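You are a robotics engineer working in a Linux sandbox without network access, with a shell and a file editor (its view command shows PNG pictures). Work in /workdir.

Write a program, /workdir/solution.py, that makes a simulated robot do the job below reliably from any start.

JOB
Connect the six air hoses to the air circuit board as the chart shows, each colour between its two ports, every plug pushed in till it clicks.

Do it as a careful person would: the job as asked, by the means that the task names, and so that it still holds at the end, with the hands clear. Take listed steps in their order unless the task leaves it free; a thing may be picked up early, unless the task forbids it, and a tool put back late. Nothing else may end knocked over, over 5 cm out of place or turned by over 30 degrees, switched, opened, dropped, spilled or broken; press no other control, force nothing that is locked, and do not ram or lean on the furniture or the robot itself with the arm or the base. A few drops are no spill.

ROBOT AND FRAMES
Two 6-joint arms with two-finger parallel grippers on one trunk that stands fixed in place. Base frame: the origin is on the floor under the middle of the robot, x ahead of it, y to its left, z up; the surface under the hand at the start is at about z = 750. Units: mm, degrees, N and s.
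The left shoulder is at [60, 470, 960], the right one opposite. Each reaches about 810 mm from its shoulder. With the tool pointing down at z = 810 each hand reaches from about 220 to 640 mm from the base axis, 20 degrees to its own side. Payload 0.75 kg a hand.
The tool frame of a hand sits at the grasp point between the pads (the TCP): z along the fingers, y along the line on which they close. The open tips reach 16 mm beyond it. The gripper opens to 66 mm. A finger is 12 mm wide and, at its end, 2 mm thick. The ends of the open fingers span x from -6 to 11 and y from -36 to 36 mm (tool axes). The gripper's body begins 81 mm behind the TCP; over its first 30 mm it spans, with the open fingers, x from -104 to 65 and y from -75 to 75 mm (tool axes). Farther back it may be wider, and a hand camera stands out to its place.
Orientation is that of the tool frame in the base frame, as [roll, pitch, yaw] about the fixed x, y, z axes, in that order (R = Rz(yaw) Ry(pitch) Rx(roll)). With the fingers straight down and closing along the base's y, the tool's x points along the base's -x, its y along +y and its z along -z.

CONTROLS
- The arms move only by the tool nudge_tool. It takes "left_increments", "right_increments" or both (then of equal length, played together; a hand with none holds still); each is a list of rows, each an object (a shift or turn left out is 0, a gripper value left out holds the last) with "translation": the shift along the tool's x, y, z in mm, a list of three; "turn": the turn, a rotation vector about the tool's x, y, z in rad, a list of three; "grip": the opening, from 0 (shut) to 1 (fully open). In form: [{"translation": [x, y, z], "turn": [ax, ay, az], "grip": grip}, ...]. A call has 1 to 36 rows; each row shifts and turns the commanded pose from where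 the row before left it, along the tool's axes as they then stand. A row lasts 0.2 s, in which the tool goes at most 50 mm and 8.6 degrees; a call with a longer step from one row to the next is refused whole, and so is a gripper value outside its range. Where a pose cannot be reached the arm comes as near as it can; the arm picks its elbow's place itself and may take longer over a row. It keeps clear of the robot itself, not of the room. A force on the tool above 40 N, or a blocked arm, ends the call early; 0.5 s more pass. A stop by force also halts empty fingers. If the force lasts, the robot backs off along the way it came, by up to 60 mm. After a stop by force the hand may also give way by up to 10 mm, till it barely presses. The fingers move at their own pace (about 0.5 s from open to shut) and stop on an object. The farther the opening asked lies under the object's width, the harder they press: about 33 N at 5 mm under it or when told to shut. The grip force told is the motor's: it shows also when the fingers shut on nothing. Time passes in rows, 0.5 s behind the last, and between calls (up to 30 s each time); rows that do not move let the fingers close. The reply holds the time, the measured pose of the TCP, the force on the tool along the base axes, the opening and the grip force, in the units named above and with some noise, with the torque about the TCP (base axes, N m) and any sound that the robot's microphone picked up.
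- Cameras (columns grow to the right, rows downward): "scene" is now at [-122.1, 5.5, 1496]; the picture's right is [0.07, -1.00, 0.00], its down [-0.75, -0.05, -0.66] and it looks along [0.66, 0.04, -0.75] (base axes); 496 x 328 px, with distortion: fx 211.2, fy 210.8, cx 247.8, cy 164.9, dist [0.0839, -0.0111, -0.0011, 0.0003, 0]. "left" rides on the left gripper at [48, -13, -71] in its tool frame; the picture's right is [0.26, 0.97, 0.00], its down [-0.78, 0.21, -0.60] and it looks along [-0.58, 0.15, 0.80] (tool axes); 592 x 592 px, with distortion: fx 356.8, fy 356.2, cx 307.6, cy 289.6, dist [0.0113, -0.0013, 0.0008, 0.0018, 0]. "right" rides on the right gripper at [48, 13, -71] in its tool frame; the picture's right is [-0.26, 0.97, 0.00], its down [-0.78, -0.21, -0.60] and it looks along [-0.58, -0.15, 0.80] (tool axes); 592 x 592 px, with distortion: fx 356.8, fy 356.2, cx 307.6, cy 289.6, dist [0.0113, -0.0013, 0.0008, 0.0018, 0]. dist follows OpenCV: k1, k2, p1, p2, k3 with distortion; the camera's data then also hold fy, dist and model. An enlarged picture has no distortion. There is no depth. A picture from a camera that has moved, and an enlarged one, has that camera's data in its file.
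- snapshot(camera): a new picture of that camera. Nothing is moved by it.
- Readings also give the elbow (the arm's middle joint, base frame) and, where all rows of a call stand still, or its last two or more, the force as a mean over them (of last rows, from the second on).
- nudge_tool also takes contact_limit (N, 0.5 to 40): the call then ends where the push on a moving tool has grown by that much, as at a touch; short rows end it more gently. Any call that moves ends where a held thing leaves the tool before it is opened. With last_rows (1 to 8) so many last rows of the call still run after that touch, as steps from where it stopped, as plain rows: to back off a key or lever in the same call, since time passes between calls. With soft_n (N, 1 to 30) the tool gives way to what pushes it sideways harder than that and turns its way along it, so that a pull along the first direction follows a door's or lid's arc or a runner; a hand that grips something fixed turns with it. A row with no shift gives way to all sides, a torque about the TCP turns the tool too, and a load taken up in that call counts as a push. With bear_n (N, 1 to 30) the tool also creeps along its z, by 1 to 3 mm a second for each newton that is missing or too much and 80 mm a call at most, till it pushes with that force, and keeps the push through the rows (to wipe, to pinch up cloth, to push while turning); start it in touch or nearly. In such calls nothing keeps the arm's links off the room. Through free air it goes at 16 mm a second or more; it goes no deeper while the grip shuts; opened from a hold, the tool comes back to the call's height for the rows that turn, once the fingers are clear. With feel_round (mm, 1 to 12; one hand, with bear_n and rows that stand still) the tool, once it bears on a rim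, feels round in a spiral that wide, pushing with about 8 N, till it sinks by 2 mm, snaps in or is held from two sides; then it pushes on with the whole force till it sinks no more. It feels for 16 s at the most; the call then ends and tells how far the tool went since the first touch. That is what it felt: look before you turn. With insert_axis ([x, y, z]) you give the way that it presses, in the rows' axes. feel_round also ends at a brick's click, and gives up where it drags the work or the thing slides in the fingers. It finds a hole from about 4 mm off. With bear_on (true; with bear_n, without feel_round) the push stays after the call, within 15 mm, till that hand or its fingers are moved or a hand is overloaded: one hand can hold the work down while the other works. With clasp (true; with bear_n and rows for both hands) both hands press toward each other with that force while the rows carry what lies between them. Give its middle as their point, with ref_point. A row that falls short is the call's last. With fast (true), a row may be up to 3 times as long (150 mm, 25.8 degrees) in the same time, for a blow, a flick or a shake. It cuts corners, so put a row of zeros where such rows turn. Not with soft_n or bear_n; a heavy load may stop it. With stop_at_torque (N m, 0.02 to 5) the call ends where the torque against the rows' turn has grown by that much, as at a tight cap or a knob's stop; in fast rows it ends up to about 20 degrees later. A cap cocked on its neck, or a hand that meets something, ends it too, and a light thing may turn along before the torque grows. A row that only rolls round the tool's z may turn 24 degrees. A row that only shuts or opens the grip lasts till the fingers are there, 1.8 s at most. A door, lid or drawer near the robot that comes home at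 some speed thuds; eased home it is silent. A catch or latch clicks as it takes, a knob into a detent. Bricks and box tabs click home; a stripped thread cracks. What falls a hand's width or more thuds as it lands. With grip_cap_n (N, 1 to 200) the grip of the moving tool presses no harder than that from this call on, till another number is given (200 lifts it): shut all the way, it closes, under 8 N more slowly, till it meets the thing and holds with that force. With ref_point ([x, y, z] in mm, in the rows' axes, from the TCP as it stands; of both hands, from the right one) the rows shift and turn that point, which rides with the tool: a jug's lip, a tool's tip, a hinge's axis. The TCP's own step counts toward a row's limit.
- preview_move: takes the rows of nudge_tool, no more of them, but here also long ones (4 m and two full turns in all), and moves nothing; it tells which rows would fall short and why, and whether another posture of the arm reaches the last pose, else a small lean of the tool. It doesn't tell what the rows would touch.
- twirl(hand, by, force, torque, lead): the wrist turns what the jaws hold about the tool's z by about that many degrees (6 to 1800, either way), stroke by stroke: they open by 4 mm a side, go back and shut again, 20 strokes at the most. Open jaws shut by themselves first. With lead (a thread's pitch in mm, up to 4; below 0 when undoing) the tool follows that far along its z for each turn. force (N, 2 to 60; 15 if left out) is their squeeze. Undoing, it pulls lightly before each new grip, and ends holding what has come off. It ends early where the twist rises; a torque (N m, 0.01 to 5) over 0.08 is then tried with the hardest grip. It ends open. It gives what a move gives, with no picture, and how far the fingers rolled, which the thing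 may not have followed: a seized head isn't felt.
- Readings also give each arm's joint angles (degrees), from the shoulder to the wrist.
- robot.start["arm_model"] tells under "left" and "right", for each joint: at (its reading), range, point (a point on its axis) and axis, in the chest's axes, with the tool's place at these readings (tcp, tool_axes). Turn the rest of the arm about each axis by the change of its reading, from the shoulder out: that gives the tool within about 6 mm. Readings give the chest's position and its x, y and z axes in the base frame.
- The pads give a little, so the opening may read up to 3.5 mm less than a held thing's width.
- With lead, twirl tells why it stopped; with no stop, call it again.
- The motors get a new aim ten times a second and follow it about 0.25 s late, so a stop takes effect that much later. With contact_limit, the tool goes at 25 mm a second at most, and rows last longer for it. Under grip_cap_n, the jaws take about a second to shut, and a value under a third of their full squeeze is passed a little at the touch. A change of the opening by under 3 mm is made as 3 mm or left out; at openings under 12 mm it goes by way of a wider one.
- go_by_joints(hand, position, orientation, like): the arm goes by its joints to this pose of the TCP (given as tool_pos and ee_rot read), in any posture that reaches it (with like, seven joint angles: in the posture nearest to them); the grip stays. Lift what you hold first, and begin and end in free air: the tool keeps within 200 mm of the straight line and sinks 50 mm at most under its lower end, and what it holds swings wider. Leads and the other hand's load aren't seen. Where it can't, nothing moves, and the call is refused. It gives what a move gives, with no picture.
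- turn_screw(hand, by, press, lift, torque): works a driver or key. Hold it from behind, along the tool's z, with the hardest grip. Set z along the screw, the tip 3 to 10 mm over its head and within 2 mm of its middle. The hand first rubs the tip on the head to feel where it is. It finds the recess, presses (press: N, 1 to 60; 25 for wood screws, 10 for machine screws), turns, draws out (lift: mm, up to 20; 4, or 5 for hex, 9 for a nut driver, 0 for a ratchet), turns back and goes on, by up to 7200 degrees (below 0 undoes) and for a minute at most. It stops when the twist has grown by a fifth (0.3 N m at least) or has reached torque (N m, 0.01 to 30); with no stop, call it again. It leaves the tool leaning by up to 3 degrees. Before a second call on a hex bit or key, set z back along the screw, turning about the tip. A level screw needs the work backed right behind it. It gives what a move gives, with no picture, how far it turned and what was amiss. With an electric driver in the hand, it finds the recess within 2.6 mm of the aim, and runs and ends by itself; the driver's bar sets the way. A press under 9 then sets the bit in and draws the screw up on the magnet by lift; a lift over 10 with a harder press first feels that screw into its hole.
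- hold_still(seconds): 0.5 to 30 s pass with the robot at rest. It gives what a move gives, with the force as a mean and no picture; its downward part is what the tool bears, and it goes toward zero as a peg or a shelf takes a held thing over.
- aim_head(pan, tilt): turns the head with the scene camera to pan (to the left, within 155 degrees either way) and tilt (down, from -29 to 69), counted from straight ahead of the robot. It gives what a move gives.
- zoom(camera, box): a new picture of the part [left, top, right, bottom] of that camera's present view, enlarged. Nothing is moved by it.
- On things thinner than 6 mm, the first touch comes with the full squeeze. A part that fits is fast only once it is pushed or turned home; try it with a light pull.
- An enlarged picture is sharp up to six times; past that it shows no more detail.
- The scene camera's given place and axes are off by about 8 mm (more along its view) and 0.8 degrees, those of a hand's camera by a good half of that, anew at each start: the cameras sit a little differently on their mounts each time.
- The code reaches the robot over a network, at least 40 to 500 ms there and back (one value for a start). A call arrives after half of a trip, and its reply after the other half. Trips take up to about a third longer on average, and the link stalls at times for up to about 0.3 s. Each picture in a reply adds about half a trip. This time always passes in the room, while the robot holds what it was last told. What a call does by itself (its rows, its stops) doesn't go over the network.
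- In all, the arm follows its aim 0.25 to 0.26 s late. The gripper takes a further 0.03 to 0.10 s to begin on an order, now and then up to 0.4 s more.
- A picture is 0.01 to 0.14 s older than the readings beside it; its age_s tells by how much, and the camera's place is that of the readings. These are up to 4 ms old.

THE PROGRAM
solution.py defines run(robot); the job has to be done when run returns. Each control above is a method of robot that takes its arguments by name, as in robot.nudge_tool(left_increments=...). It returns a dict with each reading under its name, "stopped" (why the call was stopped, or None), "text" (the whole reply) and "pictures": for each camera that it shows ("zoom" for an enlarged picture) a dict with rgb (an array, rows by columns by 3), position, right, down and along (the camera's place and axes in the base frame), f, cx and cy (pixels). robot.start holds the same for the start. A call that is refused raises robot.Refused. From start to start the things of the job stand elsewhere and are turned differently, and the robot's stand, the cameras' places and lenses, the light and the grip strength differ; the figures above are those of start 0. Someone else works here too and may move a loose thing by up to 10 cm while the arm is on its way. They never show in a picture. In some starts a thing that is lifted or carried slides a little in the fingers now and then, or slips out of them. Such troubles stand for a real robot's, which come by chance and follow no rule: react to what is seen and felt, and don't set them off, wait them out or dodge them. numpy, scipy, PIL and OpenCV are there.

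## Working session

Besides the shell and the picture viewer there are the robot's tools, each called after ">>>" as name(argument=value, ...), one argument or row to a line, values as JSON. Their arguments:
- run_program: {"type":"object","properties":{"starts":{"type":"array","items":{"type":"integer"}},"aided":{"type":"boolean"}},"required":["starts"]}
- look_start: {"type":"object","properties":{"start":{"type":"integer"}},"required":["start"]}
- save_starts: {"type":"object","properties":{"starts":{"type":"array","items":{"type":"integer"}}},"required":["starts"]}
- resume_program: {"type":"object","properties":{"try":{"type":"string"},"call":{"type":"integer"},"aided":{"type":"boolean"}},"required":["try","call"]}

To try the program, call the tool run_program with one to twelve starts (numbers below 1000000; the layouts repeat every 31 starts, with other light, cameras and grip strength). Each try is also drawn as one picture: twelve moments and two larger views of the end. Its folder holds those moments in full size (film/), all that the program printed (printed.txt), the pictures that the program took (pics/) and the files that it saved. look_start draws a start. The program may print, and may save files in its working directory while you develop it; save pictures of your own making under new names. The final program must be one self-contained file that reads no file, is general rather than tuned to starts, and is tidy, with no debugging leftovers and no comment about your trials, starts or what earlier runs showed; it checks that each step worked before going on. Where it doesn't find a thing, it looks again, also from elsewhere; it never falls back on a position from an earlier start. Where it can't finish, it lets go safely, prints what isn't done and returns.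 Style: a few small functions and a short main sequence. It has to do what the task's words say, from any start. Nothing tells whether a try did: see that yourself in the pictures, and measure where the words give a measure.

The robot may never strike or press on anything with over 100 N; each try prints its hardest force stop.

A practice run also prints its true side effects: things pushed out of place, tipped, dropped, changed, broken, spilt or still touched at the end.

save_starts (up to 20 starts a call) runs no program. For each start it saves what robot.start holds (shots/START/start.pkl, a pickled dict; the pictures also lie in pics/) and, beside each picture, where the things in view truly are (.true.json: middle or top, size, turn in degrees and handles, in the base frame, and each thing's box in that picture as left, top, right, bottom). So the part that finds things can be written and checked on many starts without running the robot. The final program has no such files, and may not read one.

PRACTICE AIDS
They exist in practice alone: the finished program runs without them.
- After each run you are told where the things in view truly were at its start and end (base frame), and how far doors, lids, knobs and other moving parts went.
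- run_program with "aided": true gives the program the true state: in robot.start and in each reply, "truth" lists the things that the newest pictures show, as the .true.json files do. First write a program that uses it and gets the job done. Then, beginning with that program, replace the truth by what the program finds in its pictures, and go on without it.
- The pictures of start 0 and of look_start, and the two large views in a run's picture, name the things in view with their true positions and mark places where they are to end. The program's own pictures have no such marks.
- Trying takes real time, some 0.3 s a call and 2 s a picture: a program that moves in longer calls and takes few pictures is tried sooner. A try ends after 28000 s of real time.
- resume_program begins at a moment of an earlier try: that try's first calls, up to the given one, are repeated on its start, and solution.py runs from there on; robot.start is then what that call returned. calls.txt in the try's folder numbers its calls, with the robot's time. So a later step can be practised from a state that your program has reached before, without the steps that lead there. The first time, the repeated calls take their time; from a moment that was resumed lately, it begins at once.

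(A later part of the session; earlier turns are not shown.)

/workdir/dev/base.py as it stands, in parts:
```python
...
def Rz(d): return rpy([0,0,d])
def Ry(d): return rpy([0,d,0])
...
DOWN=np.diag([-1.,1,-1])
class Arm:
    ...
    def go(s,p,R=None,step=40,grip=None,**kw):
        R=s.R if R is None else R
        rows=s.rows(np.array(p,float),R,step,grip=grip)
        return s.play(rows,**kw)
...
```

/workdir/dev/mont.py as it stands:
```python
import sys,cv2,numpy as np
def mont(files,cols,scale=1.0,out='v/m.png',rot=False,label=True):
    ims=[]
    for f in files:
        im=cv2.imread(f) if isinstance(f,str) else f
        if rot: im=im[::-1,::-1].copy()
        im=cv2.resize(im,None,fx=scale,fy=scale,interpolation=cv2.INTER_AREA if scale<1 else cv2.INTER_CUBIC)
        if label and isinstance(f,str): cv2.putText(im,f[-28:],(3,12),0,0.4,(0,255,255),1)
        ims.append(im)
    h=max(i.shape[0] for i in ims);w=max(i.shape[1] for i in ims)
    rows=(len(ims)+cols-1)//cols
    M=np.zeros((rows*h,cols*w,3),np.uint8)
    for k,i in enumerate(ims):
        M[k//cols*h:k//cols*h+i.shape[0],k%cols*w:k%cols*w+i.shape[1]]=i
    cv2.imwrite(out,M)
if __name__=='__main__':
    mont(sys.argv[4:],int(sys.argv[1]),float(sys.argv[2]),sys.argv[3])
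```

View /workdir/runs/004_start0/film.png

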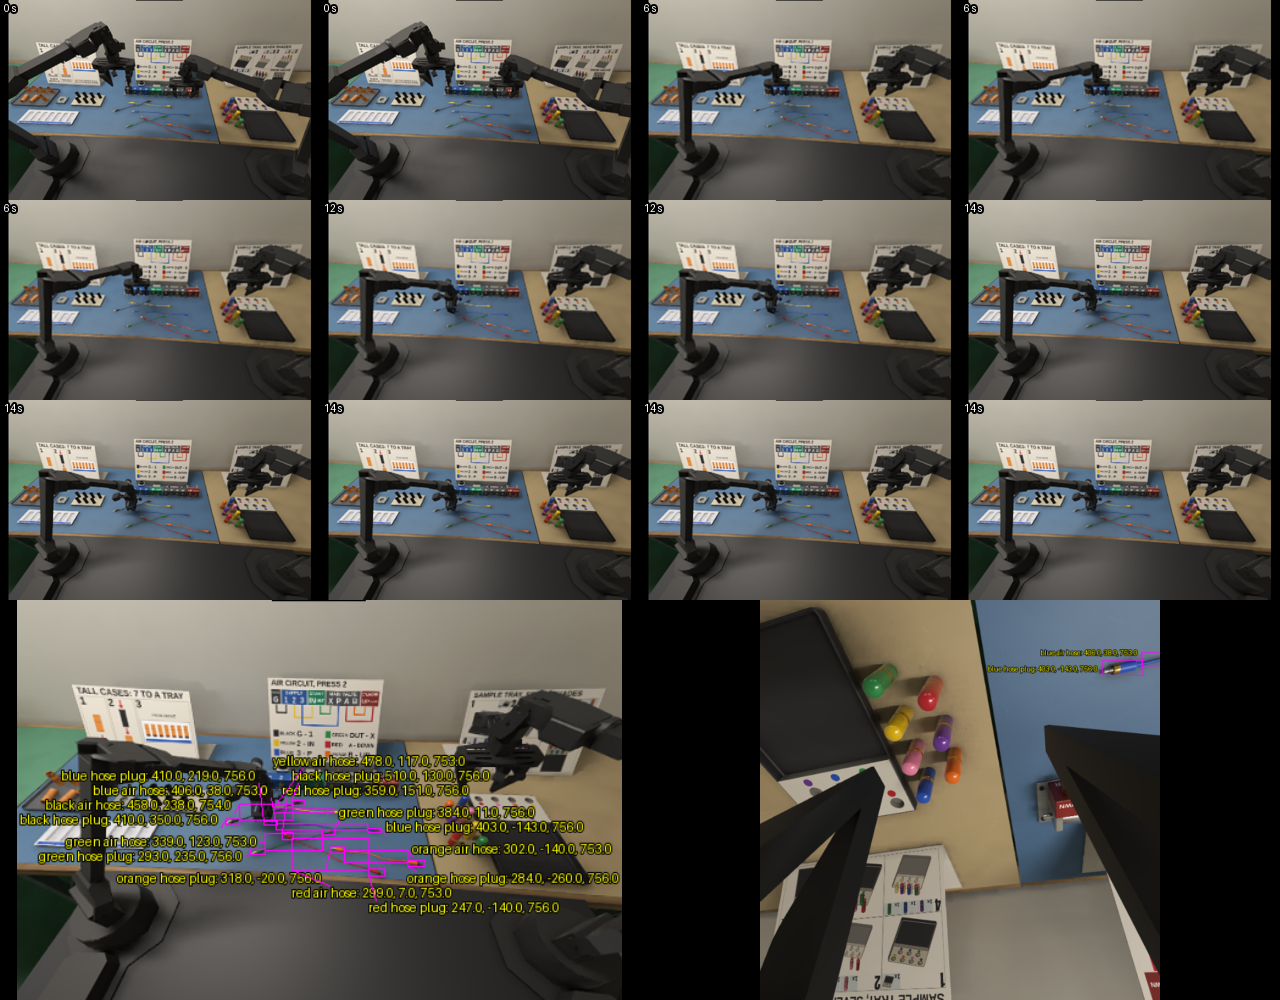

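```bash
cd /workdir; P=runs/004_start0/pics; python3 dev/mont.py 2 1.5 v/a.png $P/003_zoom.png $P/004_zoom.png; cat $P/003_zoom.json; python3 - <<'E'
import sys; sys.path.insert(0,'dev')
from mont import mont
P='runs/004_start0/pics/'
mont([P+x+'.png' for x in '007_left 009_left 010_zoom 012_left 015_left 017_left'.split()],3,1,'v/m.png',rot=True)
E
```

```text
{"position": [-122.1, 5.5, 1496.0], "right": [0.0654, -0.9979, 0.0], "down": [-0.7498, -0.0491, -0.6598], "along": [0.6584, 0.0432, -0.7514], "f": 607.6, "cx": 241.8, "cy": 309.5, "age_s": 0.023}
```

View /workdir/v/a.png

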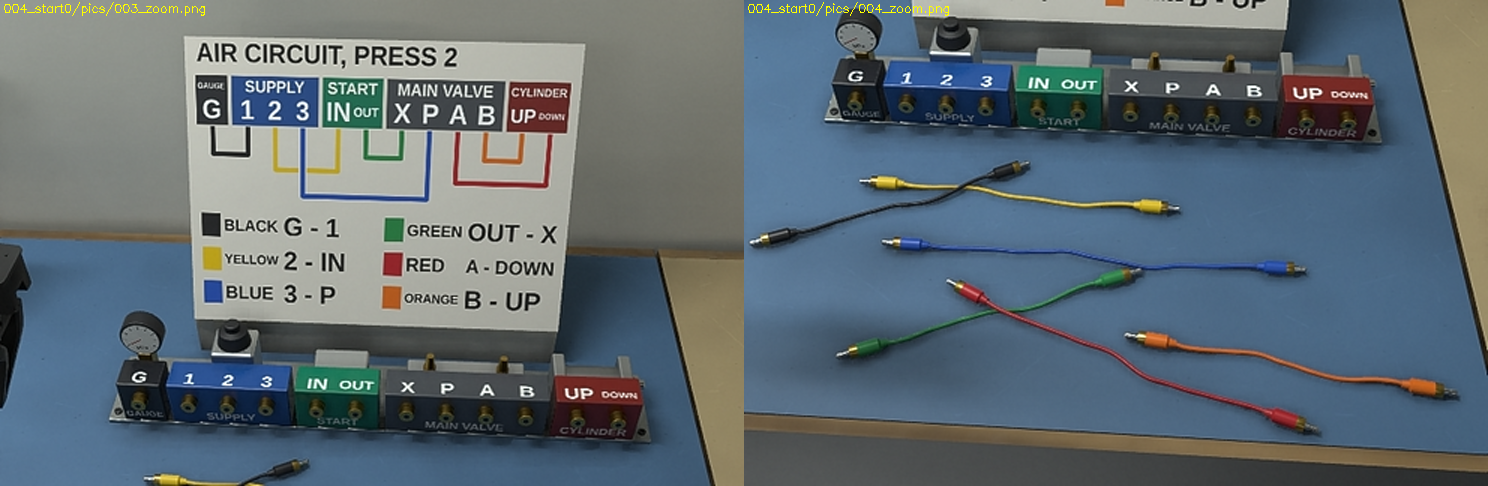

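View /workdir/v/m.png

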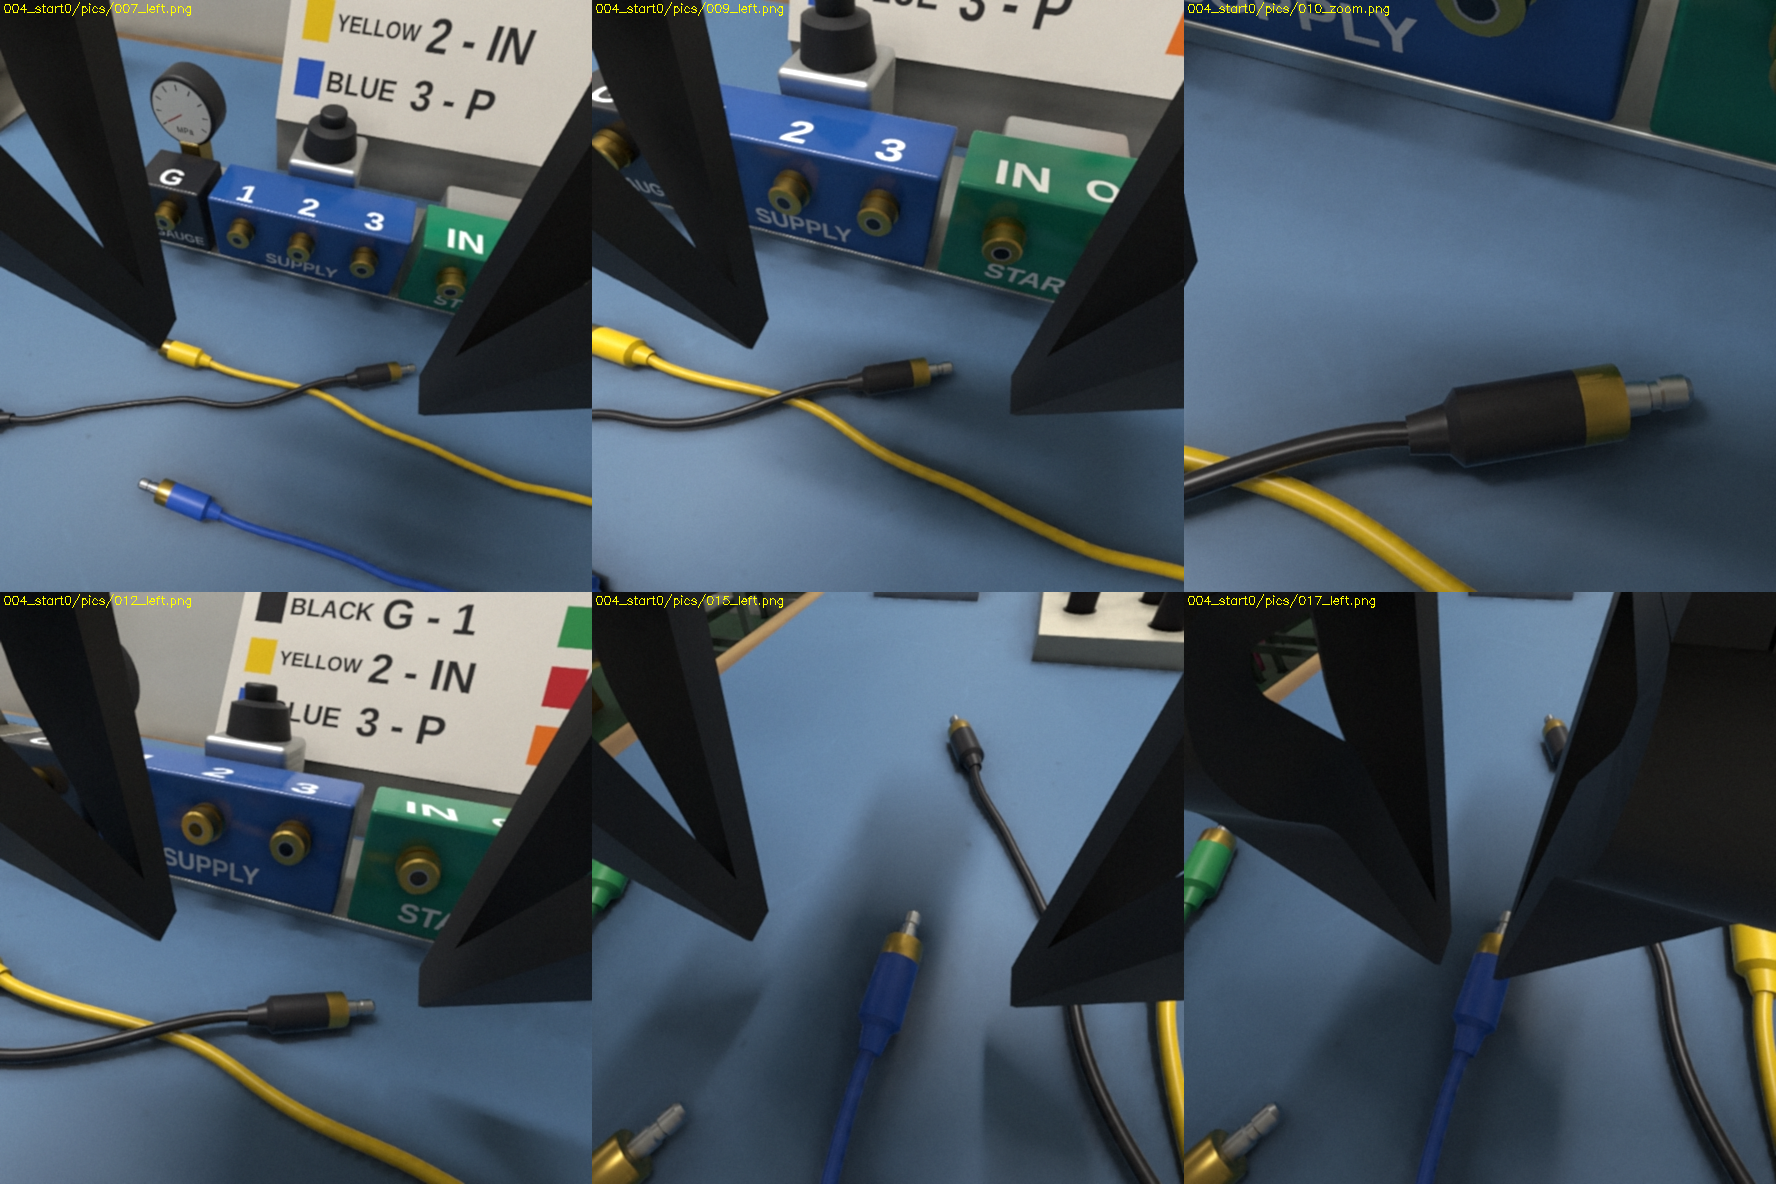

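```bash
cd /workdir; cat dev/base.py > solution.py; cat >> solution.py <<'E'
def run(robot):
    L=Arm(robot,'left');R=Arm(robot,'right')
    log=[]
    def shot(c,box=None):
        r=robot.snapshot(camera=c) if box is None else robot.zoom(camera=c,box=box)
        log.append(r)
    t0=time.time()
    L.go([330,330,1050],DOWN)
    R.go([330,-330,1050],DOWN)
    print('real',time.time()-t0)
    shot('scene',[185,120,268,175]);shot('scene',[245,120,328,175])
    print('real',time.time()-t0)
    for p,Q in (([470,150,850],Ry(-25)@DOWN),([500,190,830],Ry(-30)@DOWN),([520,60,830],Rz(-15)@Ry(-35)@DOWN),([540,230,900],Ry(-5)@DOWN),([540,200,830],Rz(-50)@Ry(-30)@DOWN),([400,50,900],Ry(-25)@DOWN)):
        L.go(p,Q); shot('left'); shot('left',[160,230,456,526])
    shot('left',[100,120,250,270]);shot('left',[370,170,520,320])
    L.go([330,330,1050],DOWN)
    for p,Q in (([470,-110,850],Ry(-25)@DOWN),([500,-170,830],Ry(-30)@DOWN),([520,-40,830],Rz(15)@Ry(-35)@DOWN),([520,-170,900],Ry(-5)@DOWN),([520,-190,830],Rz(50)@Ry(-30)@DOWN),([400,-30,900],Ry(-25)@DOWN)):
        R.go(p,Q); shot('right'); shot('right',[160,230,456,526])
    print('real',time.time()-t0)
    pickle.dump(log,open('log.pkl','wb'))
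E
```

```text
(no output)
```

>>> run_program(
  starts=[0],
  aided=true,
)

```text
start 0: the program ran to its end; ended at 33 s after 43 calls; force stops 0; side effects: none; picture: runs/005_start0/film.png
truly, at the start (base frame, mm): green air hose middle [339.0, 123.0, 753.0]; green hose plug middle [293.0, 235.0, 756.0], turned -159.0 degrees; green hose plug middle [384.0, 11.0, 756.0], turned 26.0 degrees; orange air hose middle [302.0, -140.0, 753.0]; orange hose plug middle [318.0, -20.0, 756.0], turned -17.0 degrees; orange hose plug middle [284.0, -260.0, 756.0], turned 176.0 degrees; red air hose middle [299.0, 7.0, 753.0]; red hose plug middle [359.0, 151.0, 756.0], turned -120.0 degrees; red hose plug middle [247.0, -140.0, 756.0], turned 94.0 degrees; black air hose middle [458.0, 238.0, 754.0]; black hose plug middle [410.0, 350.0, 756.0], turned -159.0 degrees; black hose plug middle [510.0, 130.0, 756.0], turned -62.0 degrees; blue air hose middle [406.0, 38.0, 753.0]; blue hose plug middle [410.0, 219.0, 756.0], turned 178.0 degrees; blue hose plug middle [403.0, -143.0, 756.0], turned 177.0 degrees; yellow air hose middle [478.0, 117.0, 753.0]
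truly, at the end (base frame, mm): green air hose middle [339.0, 123.0, 753.0]; green hose plug middle [293.0, 235.0, 756.0], turned -159.0 degrees; green hose plug middle [384.0, 11.0, 756.0], turned 26.0 degrees; orange air hose middle [302.0, -140.0, 753.0]; orange hose plug middle [318.0, -20.0, 756.0], turned -17.0 degrees; orange hose plug middle [284.0, -260.0, 756.0], turned 176.0 degrees; red air hose middle [299.0, 7.0, 753.0]; red hose plug middle [359.0, 151.0, 756.0], turned -120.0 degrees; red hose plug middle [247.0, -140.0, 756.0], turned 94.0 degrees; black air hose middle [458.0, 238.0, 754.0]; black hose plug middle [410.0, 350.0, 756.0], turned -159.0 degrees; black hose plug middle [510.0, 130.0, 756.0], turned -62.0 degrees; blue air hose middle [406.0, 38.0, 753.0]; blue hose plug middle [410.0, 219.0, 756.0], turned 178.0 degrees; blue hose plug middle [403.0, -143.0, 756.0], turned 177.0 degrees; yellow air hose middle [478.0, 117.0, 753.0]
left t 1.4 cmd [ 330.  330. 1050.] err [ 1.2 -3.3 -4.6] rot [ 0.3  0.9 -0.3] F [8.1, -5.1, 3.1] w 66.0 None []
right t 3.4 cmd [ 330. -330. 1050.] err [ 5.9  1.4 -2.2] rot [ 0.4 -0.  -0.1] F [8.3, 2.9, 2.8] w 66.0 None []
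real 1.517399787902832
real 2.366257905960083
left t 6.0 cmd [470. 150. 850.] err [-3.1  3.6 -2. ] rot [-0.2  0.8  0.1] F [-7.3, 8.4, 0.4] w 66.0 None []
left t 7.4 cmd [500. 190. 830.] err [ 1.2 -6.3  4.3] rot [-0.5 -0.1 -0.1] F [1.4, -1.9, 3.7] w 66.0 None []
left t 9.4 cmd [520.  60. 830.] err [-1.3  2.1 -2. ] rot [-0.1  0.3  0.1] F [-9.0, 9.7, 1.2] w 66.0 None []
left t 11.6 cmd [540. 230. 900.] err [ -1.7  -0.9 -17.7] rot [ 0.8  1.8 -0.4] F [-5.6, 2.4, -3.7] w 66.0 None []
left t 14.1 cmd [540. 200. 830.] err [-3.5  0.5 -3.6] rot [-0.3  1.8  1. ] F [-6.3, 5.2, 6.5] w 65.3 None []
left t 16.5 cmd [400.  50. 900.] err [-1.1  4.3 -1. ] rot [-0.2  0.3 -0.1] F [-6.2, 11.2, -0.3] w 66.0 None []
left t 19.7 cmd [ 330.  330. 1050.] err [ 2.7 -4.1 -5.1] rot [-0.2  0.4 -0.2] F [7.8, -4.8, 3.1] w 66.0 None []
right t 22.1 cmd [ 470. -110.  850.] err [-2.5 -4.   4.3] rot [ 0.1  0.3 -0.3] F [-8.0, -7.6, 1.0] w 66.0 None []
right t 23.5 cmd [ 500. -170.  830.] err [ -2.1   2.4 -10.8] rot [-0.5  1.2 -0.1] F [8.7, 7.7, -3.8] w 66.0 None []
right t 25.3 cmd [520. -40. 830.] err [-0.1 -2.2  4.9] rot [ 0.1 -0.1 -0.1] F [-9.0, -11.9, 1.7] w 66.0 None []
right t 27.3 cmd [ 520. -170.  900.] err [ -2.4  -2.  -18. ] rot [-0.9  1.5  0.1] F [-2.0, -1.9, -6.2] w 66.0 None []
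right t 29.7 cmd [ 520. -190.  830.] err [-3.8  2.4 -7.9] rot [-0.4  1.4  0.1] F [9.3, 4.9, -3.2] w 66.0 None []
right t 32.1 cmd [400. -30. 900.] err [-1.5 -4.9 -0.2] rot [ 0.3 -0.2  0.3] F [-6.6, -11.1, -0.4] w 66.0 None []
real 30.03793430328369
```

```bash
cd /workdir; ls runs; ls runs/*/pics/*.png | tail -32 | xargs -n1 basename | tr '\n' ' '
```

```text
002_start1
004_start0
005_start0
018_scene.png 000_left.png 000_right.png 000_scene.png 003_zoom.png 004_zoom.png 007_left.png 008_zoom.png 010_left.png 011_zoom.png 013_left.png 014_zoom.png 017_left.png 018_zoom.png 020_left.png 021_zoom.png 023_left.png 025_zoom.png 026_zoom.png 027_zoom.png 031_right.png 032_zoom.png 034_right.png 035_zoom.png 037_right.png 038_zoom.png 041_right.png 042_zoom.png 044_right.png 045_zoom.png 047_right.png 048_zoom.png 
```

```bash
cd /workdir; python3 - <<'E'
import sys,glob; sys.path.insert(0,'dev')
from mont import mont
P='runs/005_start0/pics/'
fs=sorted(glob.glob(P+'0*.png'))[5:]
mont(fs[:14],5,0.66,'v/m.png',rot=True)
mont(fs[14:],4,0.66,'v/a.png',rot=True)
E
```

```text
(no output)
```

View /workdir/v/m.png

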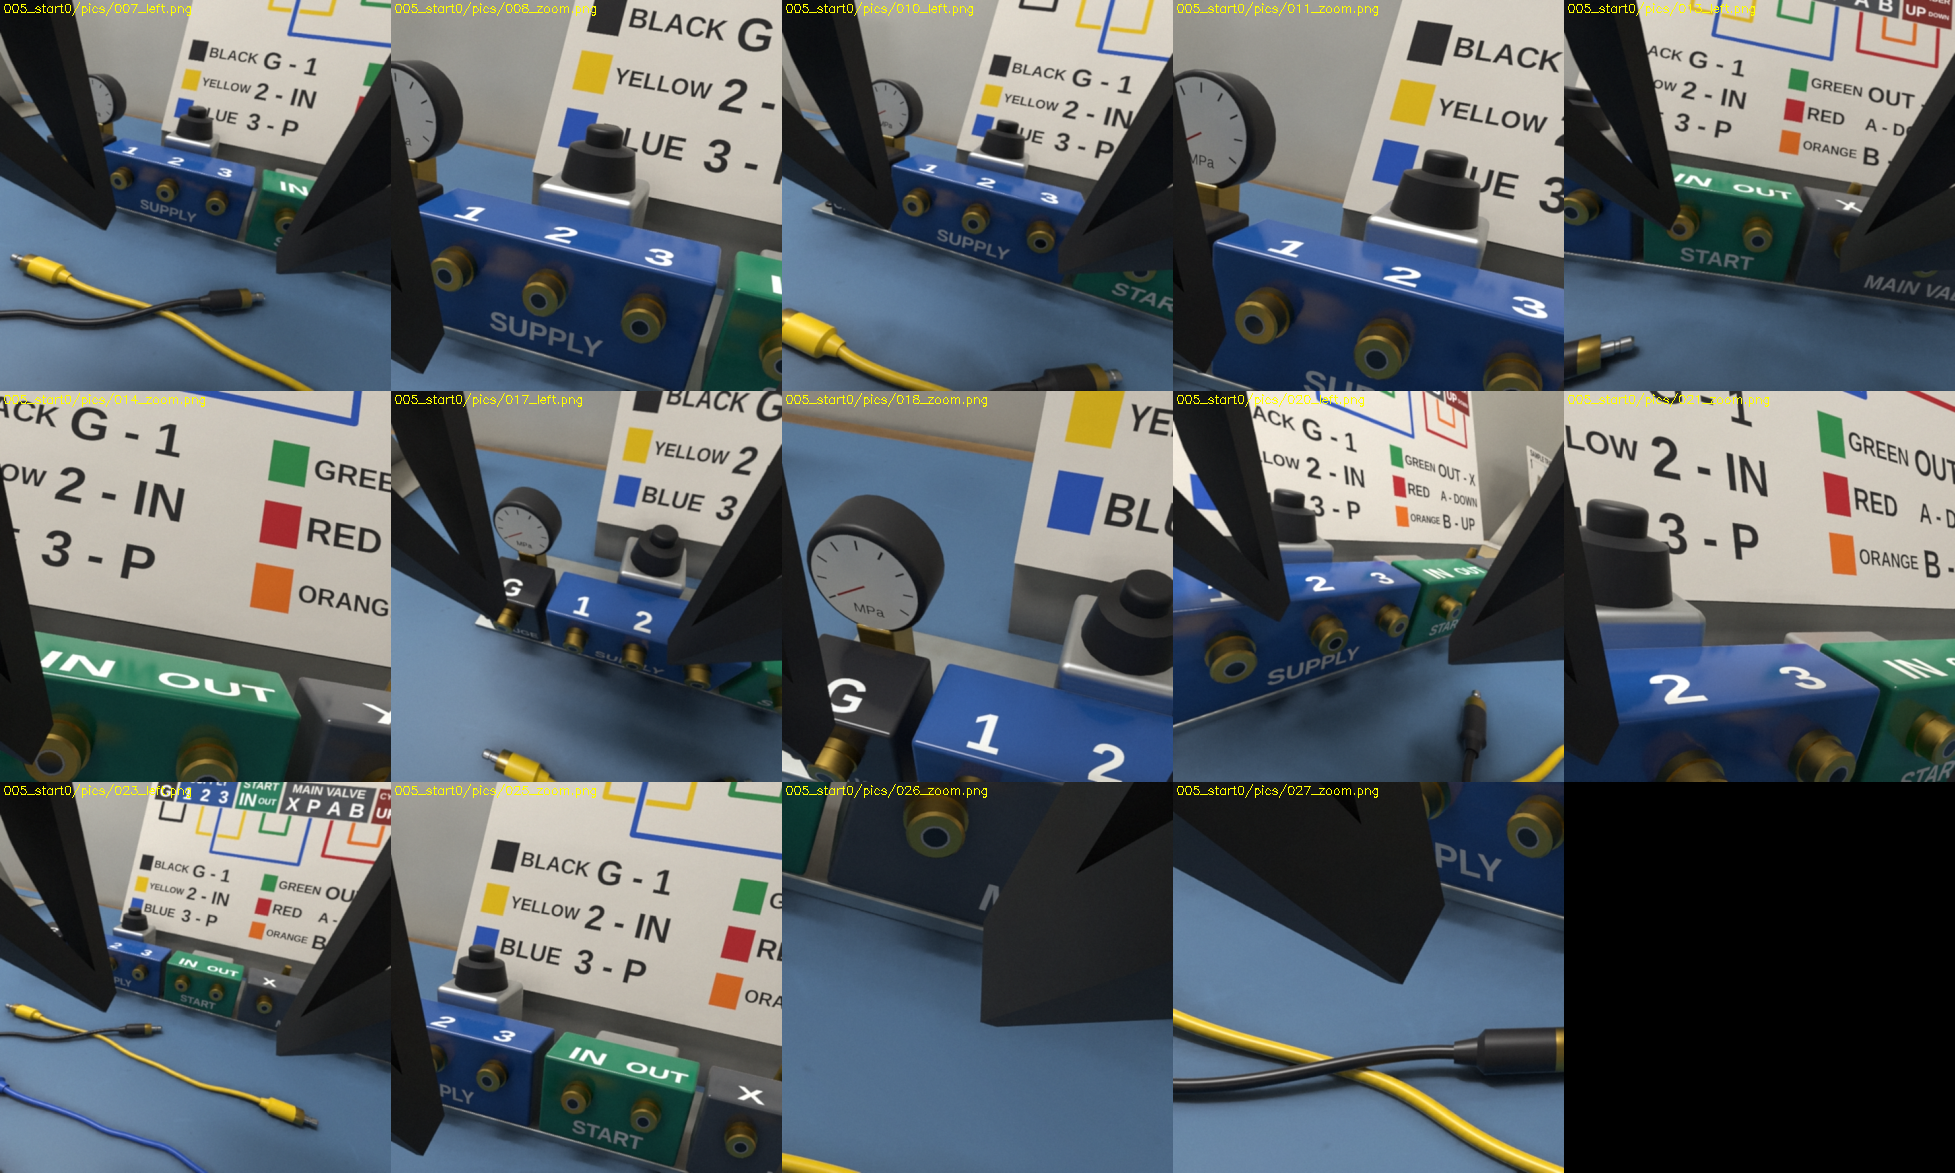

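View /workdir/v/a.png

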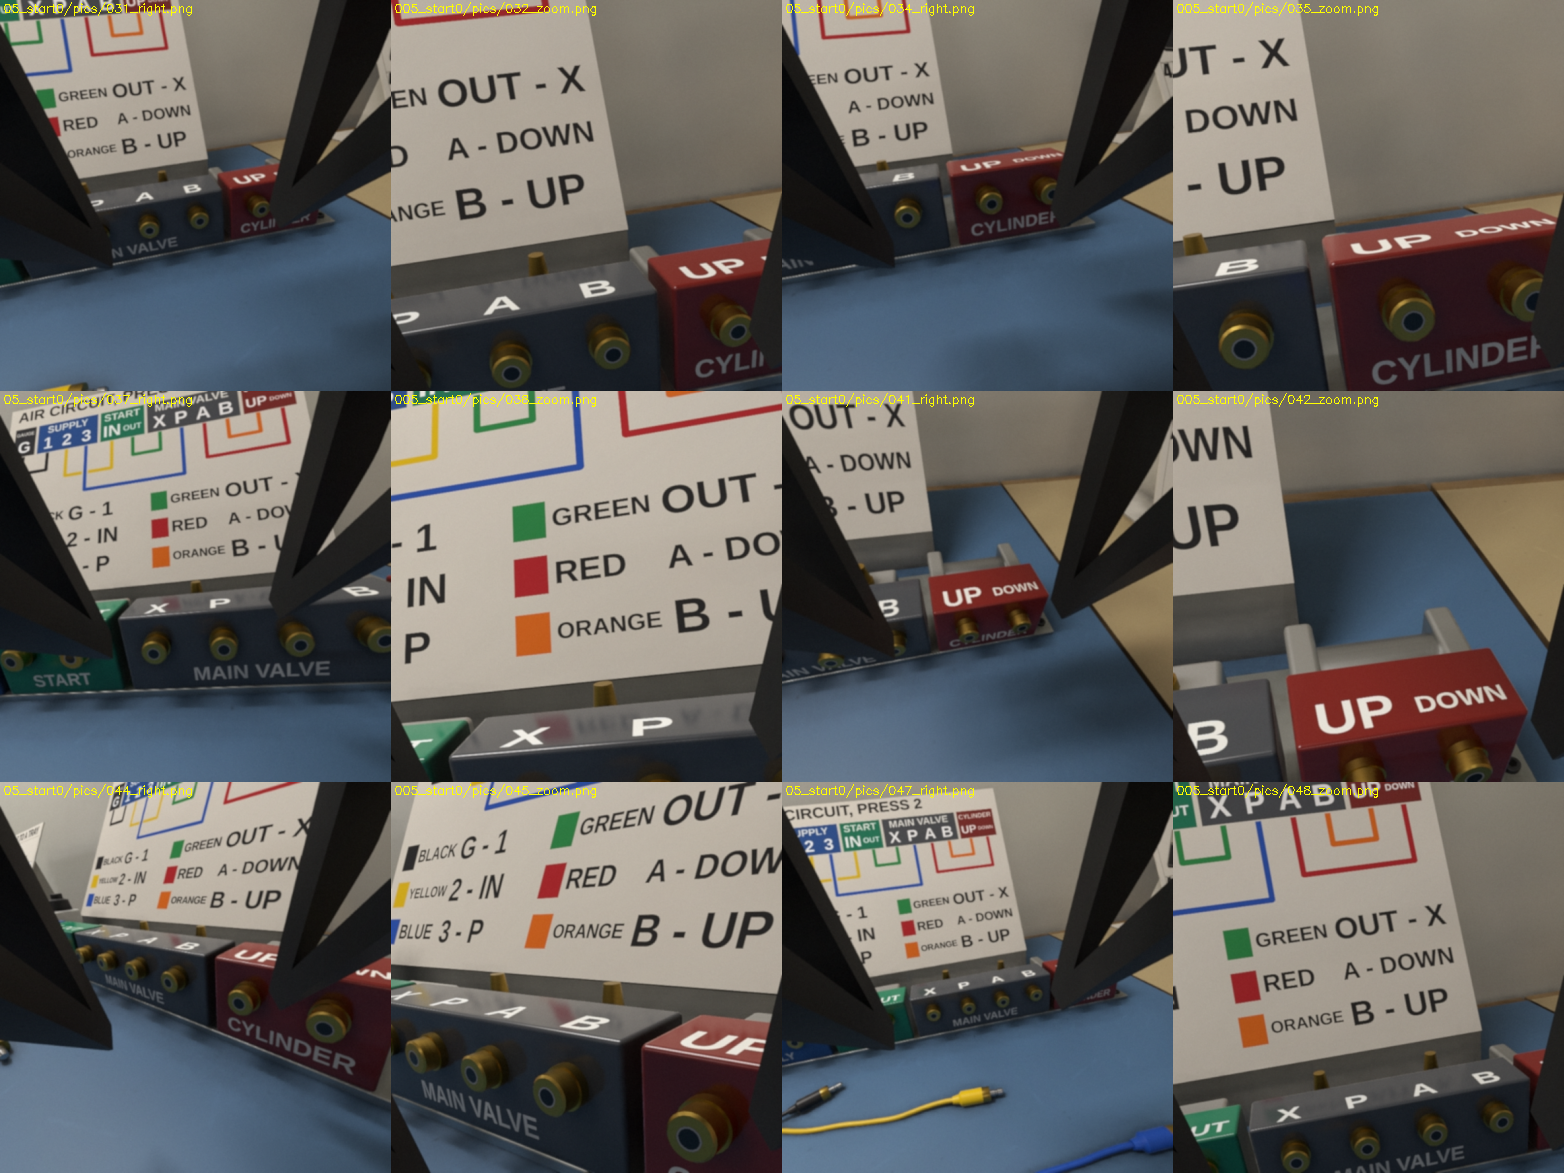

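```bash
cd /workdir; cat dev/base.py > solution.py; cat >> solution.py <<'E'
def run(robot):
    L=Arm(robot,'left');R=Arm(robot,'right')
    log=[]
    import io,contextlib
    def rec(a):
        r=dict(a.last);r.pop('pictures',None);log.append((a.side,a.p.copy(),a.R.copy(),r))
    rng=np.random.default_rng(0)
    R.go([330,-330,1050],DOWN)
    with contextlib.redirect_stdout(io.StringIO()):
      for a,poses in ((L,(([480,150,850],Ry(-30)@DOWN),([300,250,830],Rz(90)@Ry(-20)@DOWN))),(R,(([500,-60,850],Ry(-35)@DOWN),))):
        for p,Q in poses:
            p=np.array(p,float)
            a.go(p,Q);rec(a)
            for ax in range(3):
                for d in list(range(3,16,3))+list(range(12,-16,-3))+list(range(-12,1,3)):
                    a.go(p+np.eye(3)[ax]*d*(1.5 if ax==2 else 1),Q);rec(a)
            for k in range(25):
                a.go(p+rng.normal(size=3)*8,Rot.from_rotvec(rng.normal(size=3)*0.04).as_matrix()@Q);rec(a)
        a.go([330,330 if a is L else -330,1050],DOWN);rec(a)
    print(robot.hold_still(seconds=3)['text'])
    print(robot.preview_move(left_increments=[{'translation':[-300,-300,200]}])['text'])
    print(robot.go_by_joints(hand='left',position=[330,330,1000],orientation=[180,0,180])['text'])
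    pickle.dump((robot.start['arm_model'],log),open('log.pkl','wb'))
E
```

```text
(no output)
```

>>> run_program(
  starts=[0,7],
)

```text
start 0: the program ran to its end; ended at 234 s after 264 calls; force stops 0; side effects: none; picture: runs/006_start0/film.png
truly, at the start (base frame, mm): green air hose middle [339.0, 123.0, 753.0]; green hose plug middle [293.0, 235.0, 756.0], turned -159.0 degrees; green hose plug middle [384.0, 11.0, 756.0], turned 26.0 degrees; orange air hose middle [302.0, -140.0, 753.0]; orange hose plug middle [318.0, -20.0, 756.0], turned -17.0 degrees; orange hose plug middle [284.0, -260.0, 756.0], turned 176.0 degrees; red air hose middle [299.0, 7.0, 753.0]; red hose plug middle [359.0, 151.0, 756.0], turned -120.0 degrees; red hose plug middle [247.0, -140.0, 756.0], turned 94.0 degrees; black air hose middle [458.0, 238.0, 754.0]; black hose plug middle [410.0, 350.0, 756.0], turned -159.0 degrees; black hose plug middle [510.0, 130.0, 756.0], turned -62.0 degrees; blue air hose middle [406.0, 38.0, 753.0]; blue hose plug middle [410.0, 219.0, 756.0], turned 178.0 degrees; blue hose plug middle [403.0, -143.0, 756.0], turned 177.0 degrees; yellow air hose middle [478.0, 117.0, 753.0]
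truly, at the end (base frame, mm): green air hose middle [339.0, 123.0, 753.0]; green hose plug middle [293.0, 235.0, 756.0], turned -159.0 degrees; green hose plug middle [384.0, 11.0, 756.0], turned 26.0 degrees; orange air hose middle [302.0, -140.0, 753.0]; orange hose plug middle [318.0, -20.0, 756.0], turned -17.0 degrees; orange hose plug middle [284.0, -260.0, 756.0], turned 176.0 degrees; red air hose middle [299.0, 7.0, 753.0]; red hose plug middle [359.0, 151.0, 756.0], turned -120.0 degrees; red hose plug middle [247.0, -140.0, 756.0], turned 94.0 degrees; black air hose middle [458.0, 238.0, 754.0]; black hose plug middle [410.0, 350.0, 756.0], turned -159.0 degrees; black hose plug middle [510.0, 130.0, 756.0], turned -62.0 degrees; blue air hose middle [406.0, 38.0, 753.0]; blue hose plug middle [410.0, 219.0, 756.0], turned 178.0 degrees; blue hose plug middle [403.0, -143.0, 756.0], turned 177.0 degrees; yellow air hose middle [478.0, 117.0, 753.0]
right t 2.0 cmd [ 330. -330. 1050.] err [ 2.5  2.1 -2.7] rot [ 0.3 -0.  -0. ] F [7.7, 3.6, 2.6] w 66.0 None []
time_s: 232.8
left_tool_pos: [329.7, 331.4, 1048.5]
left_ee_rot: [-179.5, -0.4, -179.9]
left_force: [1.3, -0.3, -0.6]
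left_mean force: [0.55, -0.26, -0.15]
left_moment: [0.0, 0.03, 0.03]
left_gripper_width: 66.0
left_finger_force: 0.0
left_joint angles: [26.8, -10.4, 0.0, 103.8, 0.6, 86.8, 26.8]
left_elbow: [64.1, 468.1, 1266.0]
right_tool_pos: [325.7, -329.5, 1051.1]
right_ee_rot: [179.7, -0.3, -180.0]
right_force: [5.6, 3.7, -0.3]
right_mean force: [6.22, 4.13, 1.46]
right_moment: [0.04, -0.21, -0.04]
right_gripper_width: 66.0
right_finger_force: 0.1
right_joint angles: [27.6, -10.9, 0.0, 103.8, 0.5, 87.3, 27.5]
right_elbow: [61.1, -469.0, 1266.1]
chest position: [0.0, -0.1, 959.8]
chest axes: [[1.0, 0.0, 0.0], [0.0, 1.0, 0.0], [0.0, 0.0, 1.0]]
head pan, tilt: [3.8, 48.7]
left hand would fall short: row 1 (row 1: the arm is stretched; short by 149.0 mm and 0.0 degrees; no clear posture reaches the last pose from here)
time_s: 234.0
left_tool_pos: [330.2, 330.8, 1001.7]
left_ee_rot: [-179.8, -0.2, -179.8]
left_force: [1.9, -0.3, 4.2]
left_moment: [0.03, 0.15, -0.01]
left_gripper_width: 66.0
left_finger_force: 0.2
left_joint angles: [27.1, -9.1, 0.0, 111.4, 0.3, 77.8, 27.1]
left_elbow: [69.9, 464.9, 1265.9]
right_tool_pos: [325.6, -329.6, 1051.1]
right_ee_rot: [179.7, -0.3, -180.0]
right_force: [5.3, 3.2, 1.4]
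right_moment: [0.04, -0.2, -0.04]
right_gripper_width: 66.0
right_finger_force: 0.0
right_joint angles: [27.6, -11.0, 0.0, 103.8, 0.5, 87.3, 27.5]
right_elbow: [61.1, -469.0, 1266.1]
chest position: [0.0, -0.1, 959.8]
chest axes: [[1.0, 0.0, 0.0], [0.0, 1.0, 0.0], [0.0, 0.0, 1.0]]
head pan, tilt: [3.8, 48.7]

start 7: the program ran to its end; ended at 223 s after 264 calls; force stops 0; side effects: none; picture: runs/006_start7/film.png
truly, at the start (base frame, mm): green air hose middle [261.0, 236.0, 753.0]; green hose plug middle [211.0, 346.0, 756.0], turned -150.0 degrees; green hose plug middle [310.0, 125.0, 756.0], turned -96.0 degrees; orange air hose middle [302.0, -141.0, 753.0]; orange hose plug middle [279.0, -22.0, 756.0], turned 10.0 degrees; orange hose plug middle [328.0, -259.0, 756.0], turned -168.0 degrees; red air hose middle [262.0, -27.0, 753.0]; red hose plug middle [254.0, 129.0, 756.0], turned 174.0 degrees; red hose plug middle [272.0, -182.0, 756.0], turned 170.0 degrees; black air hose middle [415.0, 228.0, 753.0]; black hose plug middle [419.0, 348.0, 756.0], turned -175.0 degrees; black hose plug middle [410.0, 107.0, 756.0], turned -122.0 degrees; blue air hose middle [444.0, -143.0, 753.0]; blue hose plug middle [439.0, 38.0, 756.0], turned -179.0 degrees; blue hose plug middle [450.0, -323.0, 756.0], turned -180.0 degrees; yellow air hose middle [468.0, 91.0, 753.0]
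truly, at the end (base frame, mm): green air hose middle [261.0, 236.0, 753.0]; green hose plug middle [211.0, 346.0, 756.0], turned -150.0 degrees; green hose plug middle [310.0, 125.0, 756.0], turned -96.0 degrees; orange air hose middle [302.0, -141.0, 753.0]; orange hose plug middle [279.0, -22.0, 756.0], turned 10.0 degrees; orange hose plug middle [328.0, -259.0, 756.0], turned -168.0 degrees; red air hose middle [262.0, -27.0, 753.0]; red hose plug middle [254.0, 129.0, 756.0], turned 174.0 degrees; red hose plug middle [272.0, -182.0, 756.0], turned 170.0 degrees; black air hose middle [415.0, 228.0, 753.0]; black hose plug middle [419.0, 348.0, 756.0], turned -175.0 degrees; black hose plug middle [410.0, 107.0, 756.0], turned -122.0 degrees; blue air hose middle [444.0, -143.0, 753.0]; blue hose plug middle [439.0, 38.0, 756.0], turned -179.0 degrees; blue hose plug middle [450.0, -323.0, 756.0], turned -180.0 degrees; yellow air hose middle [468.0, 91.0, 753.0]
right t 1.6 cmd [ 330. -330. 1050.] err [ 0.7  3.3 -3.3] rot [-0.2  0.9  0. ] F [9.7, 4.7, 3.5] w 66.0 None []
time_s: 222.2
left_tool_pos: [330.2, 330.4, 1048.7]
left_ee_rot: [-179.5, -0.2, 179.9]
left_force: [1.6, 0.0, -0.6]
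left_mean force: [1.06, -0.37, 0.06]
left_moment: [-0.02, 0.01, -0.01]
left_gripper_width: 66.0
left_finger_force: 0.0
left_joint angles: [26.9, -10.4, 0.0, 103.7, 0.6, 86.7, 26.8]
left_elbow: [64.0, 468.1, 1266.1]
right_tool_pos: [331.4, -330.1, 1044.2]
right_ee_rot: [179.8, -0.4, 179.9]
right_force: [7.0, 4.5, 1.6]
right_mean force: [8.15, 4.73, 2.17]
right_moment: [0.03, -0.23, 0.0]
right_gripper_width: 66.0
right_finger_force: 0.0
right_joint angles: [27.0, -9.9, 0.0, 104.1, 0.4, 86.1, 27.1]
right_elbow: [66.1, -467.0, 1265.9]
chest position: [-0.2, -0.1, 960.0]
chest axes: [[1.0, 0.0, 0.0], [0.0, 1.0, 0.0], [0.0, 0.0, 1.0]]
head pan, tilt: [-10.2, 49.1]
left hand would fall short: row 1 (row 1: the arm is stretched; short by 150.0 mm and 0.0 degrees; no clear posture reaches the last pose from here)
time_s: 223.2
left_tool_pos: [329.5, 330.7, 1001.6]
left_ee_rot: [180.0, -0.2, 179.9]
left_force: [0.0, -0.1, 3.3]
left_moment: [0.08, 0.22, 0.0]
left_gripper_width: 66.0
left_finger_force: 0.1
left_joint angles: [27.3, -9.1, 0.0, 111.5, 0.1, 77.8, 27.1]
left_elbow: [70.1, 465.1, 1266.2]
right_tool_pos: [331.3, -330.2, 1044.2]
right_ee_rot: [179.8, -0.4, 179.9]
right_force: [7.6, 4.5, 1.1]
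right_moment: [0.05, -0.23, -0.03]
right_gripper_width: 66.0
right_finger_force: 0.1
right_joint angles: [27.0, -9.9, 0.0, 104.1, 0.4, 86.1, 27.1]
right_elbow: [66.1, -467.0, 1265.9]
chest position: [-0.2, -0.1, 960.0]
chest axes: [[1.0, 0.0, 0.0], [0.0, 1.0, 0.0], [0.0, 0.0, 1.0]]
head pan, tilt: [-10.2, 49.1]
```

```bash
cd /workdir; cat > dev/kin.py <<'E'
import numpy as np
from scipy.spatial.transform import Rotation as Rot
def rpy(a): return Rot.from_euler('xyz',a,degrees=True).as_matrix()
IDX=[0,1,3,4,5,6]
class Kin:
    def __init__(s,m,chest):
        s.q0=np.radians(m['at'])[IDX];s.pt=np.array(m['point'])[IDX]+chest;s.ax=np.array(m['axis'])[IDX]
        s.ax/=np.linalg.norm(s.ax,axis=1)[:,None]
        s.tcp=np.array(m['tcp'])+chest;s.R0=Rot.from_matrix(np.array(m['tool_axes']).T).as_matrix()
    def fk(s,q):
        R=np.eye(3);t=np.zeros(3);A=[];P=[]
        for a,p,d in zip(s.ax,s.pt,q-s.q0):
            A.append(R@a);P.append(R@p+t)
            Q=Rot.from_rotvec(a*d).as_matrix();t=t+R@(p-Q@p);R=R@Q
        p=R@s.tcp+t;A=np.array(A)
        return p,R@s.R0,np.vstack([np.cross(A,p-np.array(P)).T,A.T])
    def ik(s,p,R,q):
        q=q.copy()
        for i in range(20):
            a,B,J=s.fk(q);e=np.r_[p-a,Rot.from_matrix(R@B.T).as_rotvec()]
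            q+=np.linalg.solve(J,e)
            if np.abs(e).max()<1e-6:break
        return q
E
cat > dev/an1.py <<'E'
import pickle,sys; sys.path.insert(0,'dev')
from kin import *
np.set_printoptions(precision=2,suppress=True,linewidth=170)
import cv2
rows=[]
for run in ('006_start0','006_start7'):
  m,log=pickle.load(open(f'runs/{run}/log.pkl','rb'))
  D=[]
  for side,p,R,r in log:
    K=Kin(m[side],np.array([0,0,960.]))
    qr=np.radians(r[side+'_joint angles'])[IDX]
    a,B,J=K.fk(qr)
    pm,Rm=np.array(r[side+'_tool_pos']),rpy(r[side+'_ee_rot'])
    qm=K.ik(pm,Rm,qr);qc=K.ik(p,R,qr)
    J[:3]/=1000
    tau=J.T@np.r_[r[side+'_force'],r[side+'_moment']]
    D.append(np.r_[np.degrees(qc),np.degrees(qm),np.degrees(qr),tau,a-pm,p,pm,r[side+'_force']])
  D=np.array(D);np.save(f'v/{run}.npy',D)
  print('fk err',D[:,24:27].mean(0),D[:,24:27].std(0),'q ik-read',(D[:,6:12]-D[:,12:18]).std(0))
  for seg in (slice(0,86),slice(86,172),slice(173,259)):
    d=D[seg];e=d[:,0:6]-d[:,6:12]
    print('q',d[0,:6])
    print(' e min',np.percentile(e,3,axis=0),'max',np.percentile(e,97,axis=0))
    print(' K Nm/rad',np.array([np.polyfit(np.radians(e[:,j]),-d[:,18+j],1)[0] for j in range(6)]),'off',np.array([np.polyfit(np.radians(e[:,j]),-d[:,18+j],1)[1] for j in range(6)]))
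  img=np.full((1200,1800,3),255,np.uint8)
  for j in range(6):
    for col,c in ((0,(255,0,0)),(6,(0,0,255))):
      for k,seg in enumerate((slice(0,86),slice(86,172),slice(173,259))):
        y=D[seg,col+j]-D[seg,j][0]
        pts=np.c_[k*600+np.arange(86)*7,j*200+100-y*20].astype(np.int32)
        cv2.polylines(img,[pts],False,c,1)
  cv2.imwrite(f'v/{run}.png',img)
E
python3 dev/an1.py
```

```text
fk err [-0.02  0.03  0.03] [0.23 0.27 0.31] q ik-read [0.03 0.04 0.05 0.06 0.06 0.06]
q [ 44.99  30.31  93.27 -33.85  39.33  68.25]
 e min [-0.35 -1.86 -0.78 -0.86 -0.69 -0.22] max [0.32 0.73 0.77 0.21 0.45 0.83]
 K Nm/rad [  46.27   33.83  268.87  -16.34 -134.67   -2.36] off [-0.02 -0.05 -0.08 -0.13  0.02  0.01]
q [ 50.21  19.5  113.66 -14.18  63.15 148.4 ]
 e min [-0.3  -1.51 -0.81 -0.44 -0.63 -0.17] max [0.41 1.01 1.05 0.32 0.55 0.45]
 K Nm/rad [  33.32   12.28  233.78    6.29 -125.13    4.21] off [-0.07 -0.24  0.03 -0.01  0.55 -0.01]
q [ 51.55  43.53  70.64 -36.7   48.66  72.09]
 e min [-0.33 -1.95 -1.32 -0.62 -0.47 -0.45] max [0.29 1.08 0.89 0.36 0.59 0.44]
 K Nm/rad [ 159.43   16.08  219.29  -21.03 -241.59   -3.65] off [ 0.   -0.37  0.09 -0.11  0.22  0.  ]
fk err [-0.03 -0.01 -0.  ] [0.24 0.29 0.31] q ik-read [0.04 0.04 0.06 0.06 0.06 0.07]
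q [ 44.98  30.29  93.29 -33.85  39.33  68.25]
 e min [-0.3  -1.93 -0.71 -1.27 -0.6  -0.46] max [0.3  0.83 0.83 0.17 0.76 0.96]
 K Nm/rad [ 27.7   42.18 229.99 -19.37 -66.6   -0.91] off [-0.11 -0.01 -0.63 -0.3   0.14 -0.  ]
q [ 50.21  19.49 113.67 -14.17  63.15 148.41]
 e min [-0.31 -1.45 -0.69 -0.59 -0.38 -0.14] max [0.24 1.06 0.83 0.11 0.76 0.44]
 K Nm/rad [ 33.18  22.94 232.54  -2.46 -97.78   4.2 ] off [-0.04 -0.22 -0.15 -0.05  0.64 -0.02]
q [ 51.56  43.52  70.66 -36.71  48.65  72.1 ]
 e min [-0.3  -2.23 -0.91 -0.82 -0.78 -0.28] max [0.24 0.63 0.95 0.23 0.35 0.7 ]
 K Nm/rad [ 152.92   17.52  272.45  -32.21 -221.74   -3.8 ] off [ 0.05 -0.32 -0.76 -0.19 -1.05  0.  ]
```

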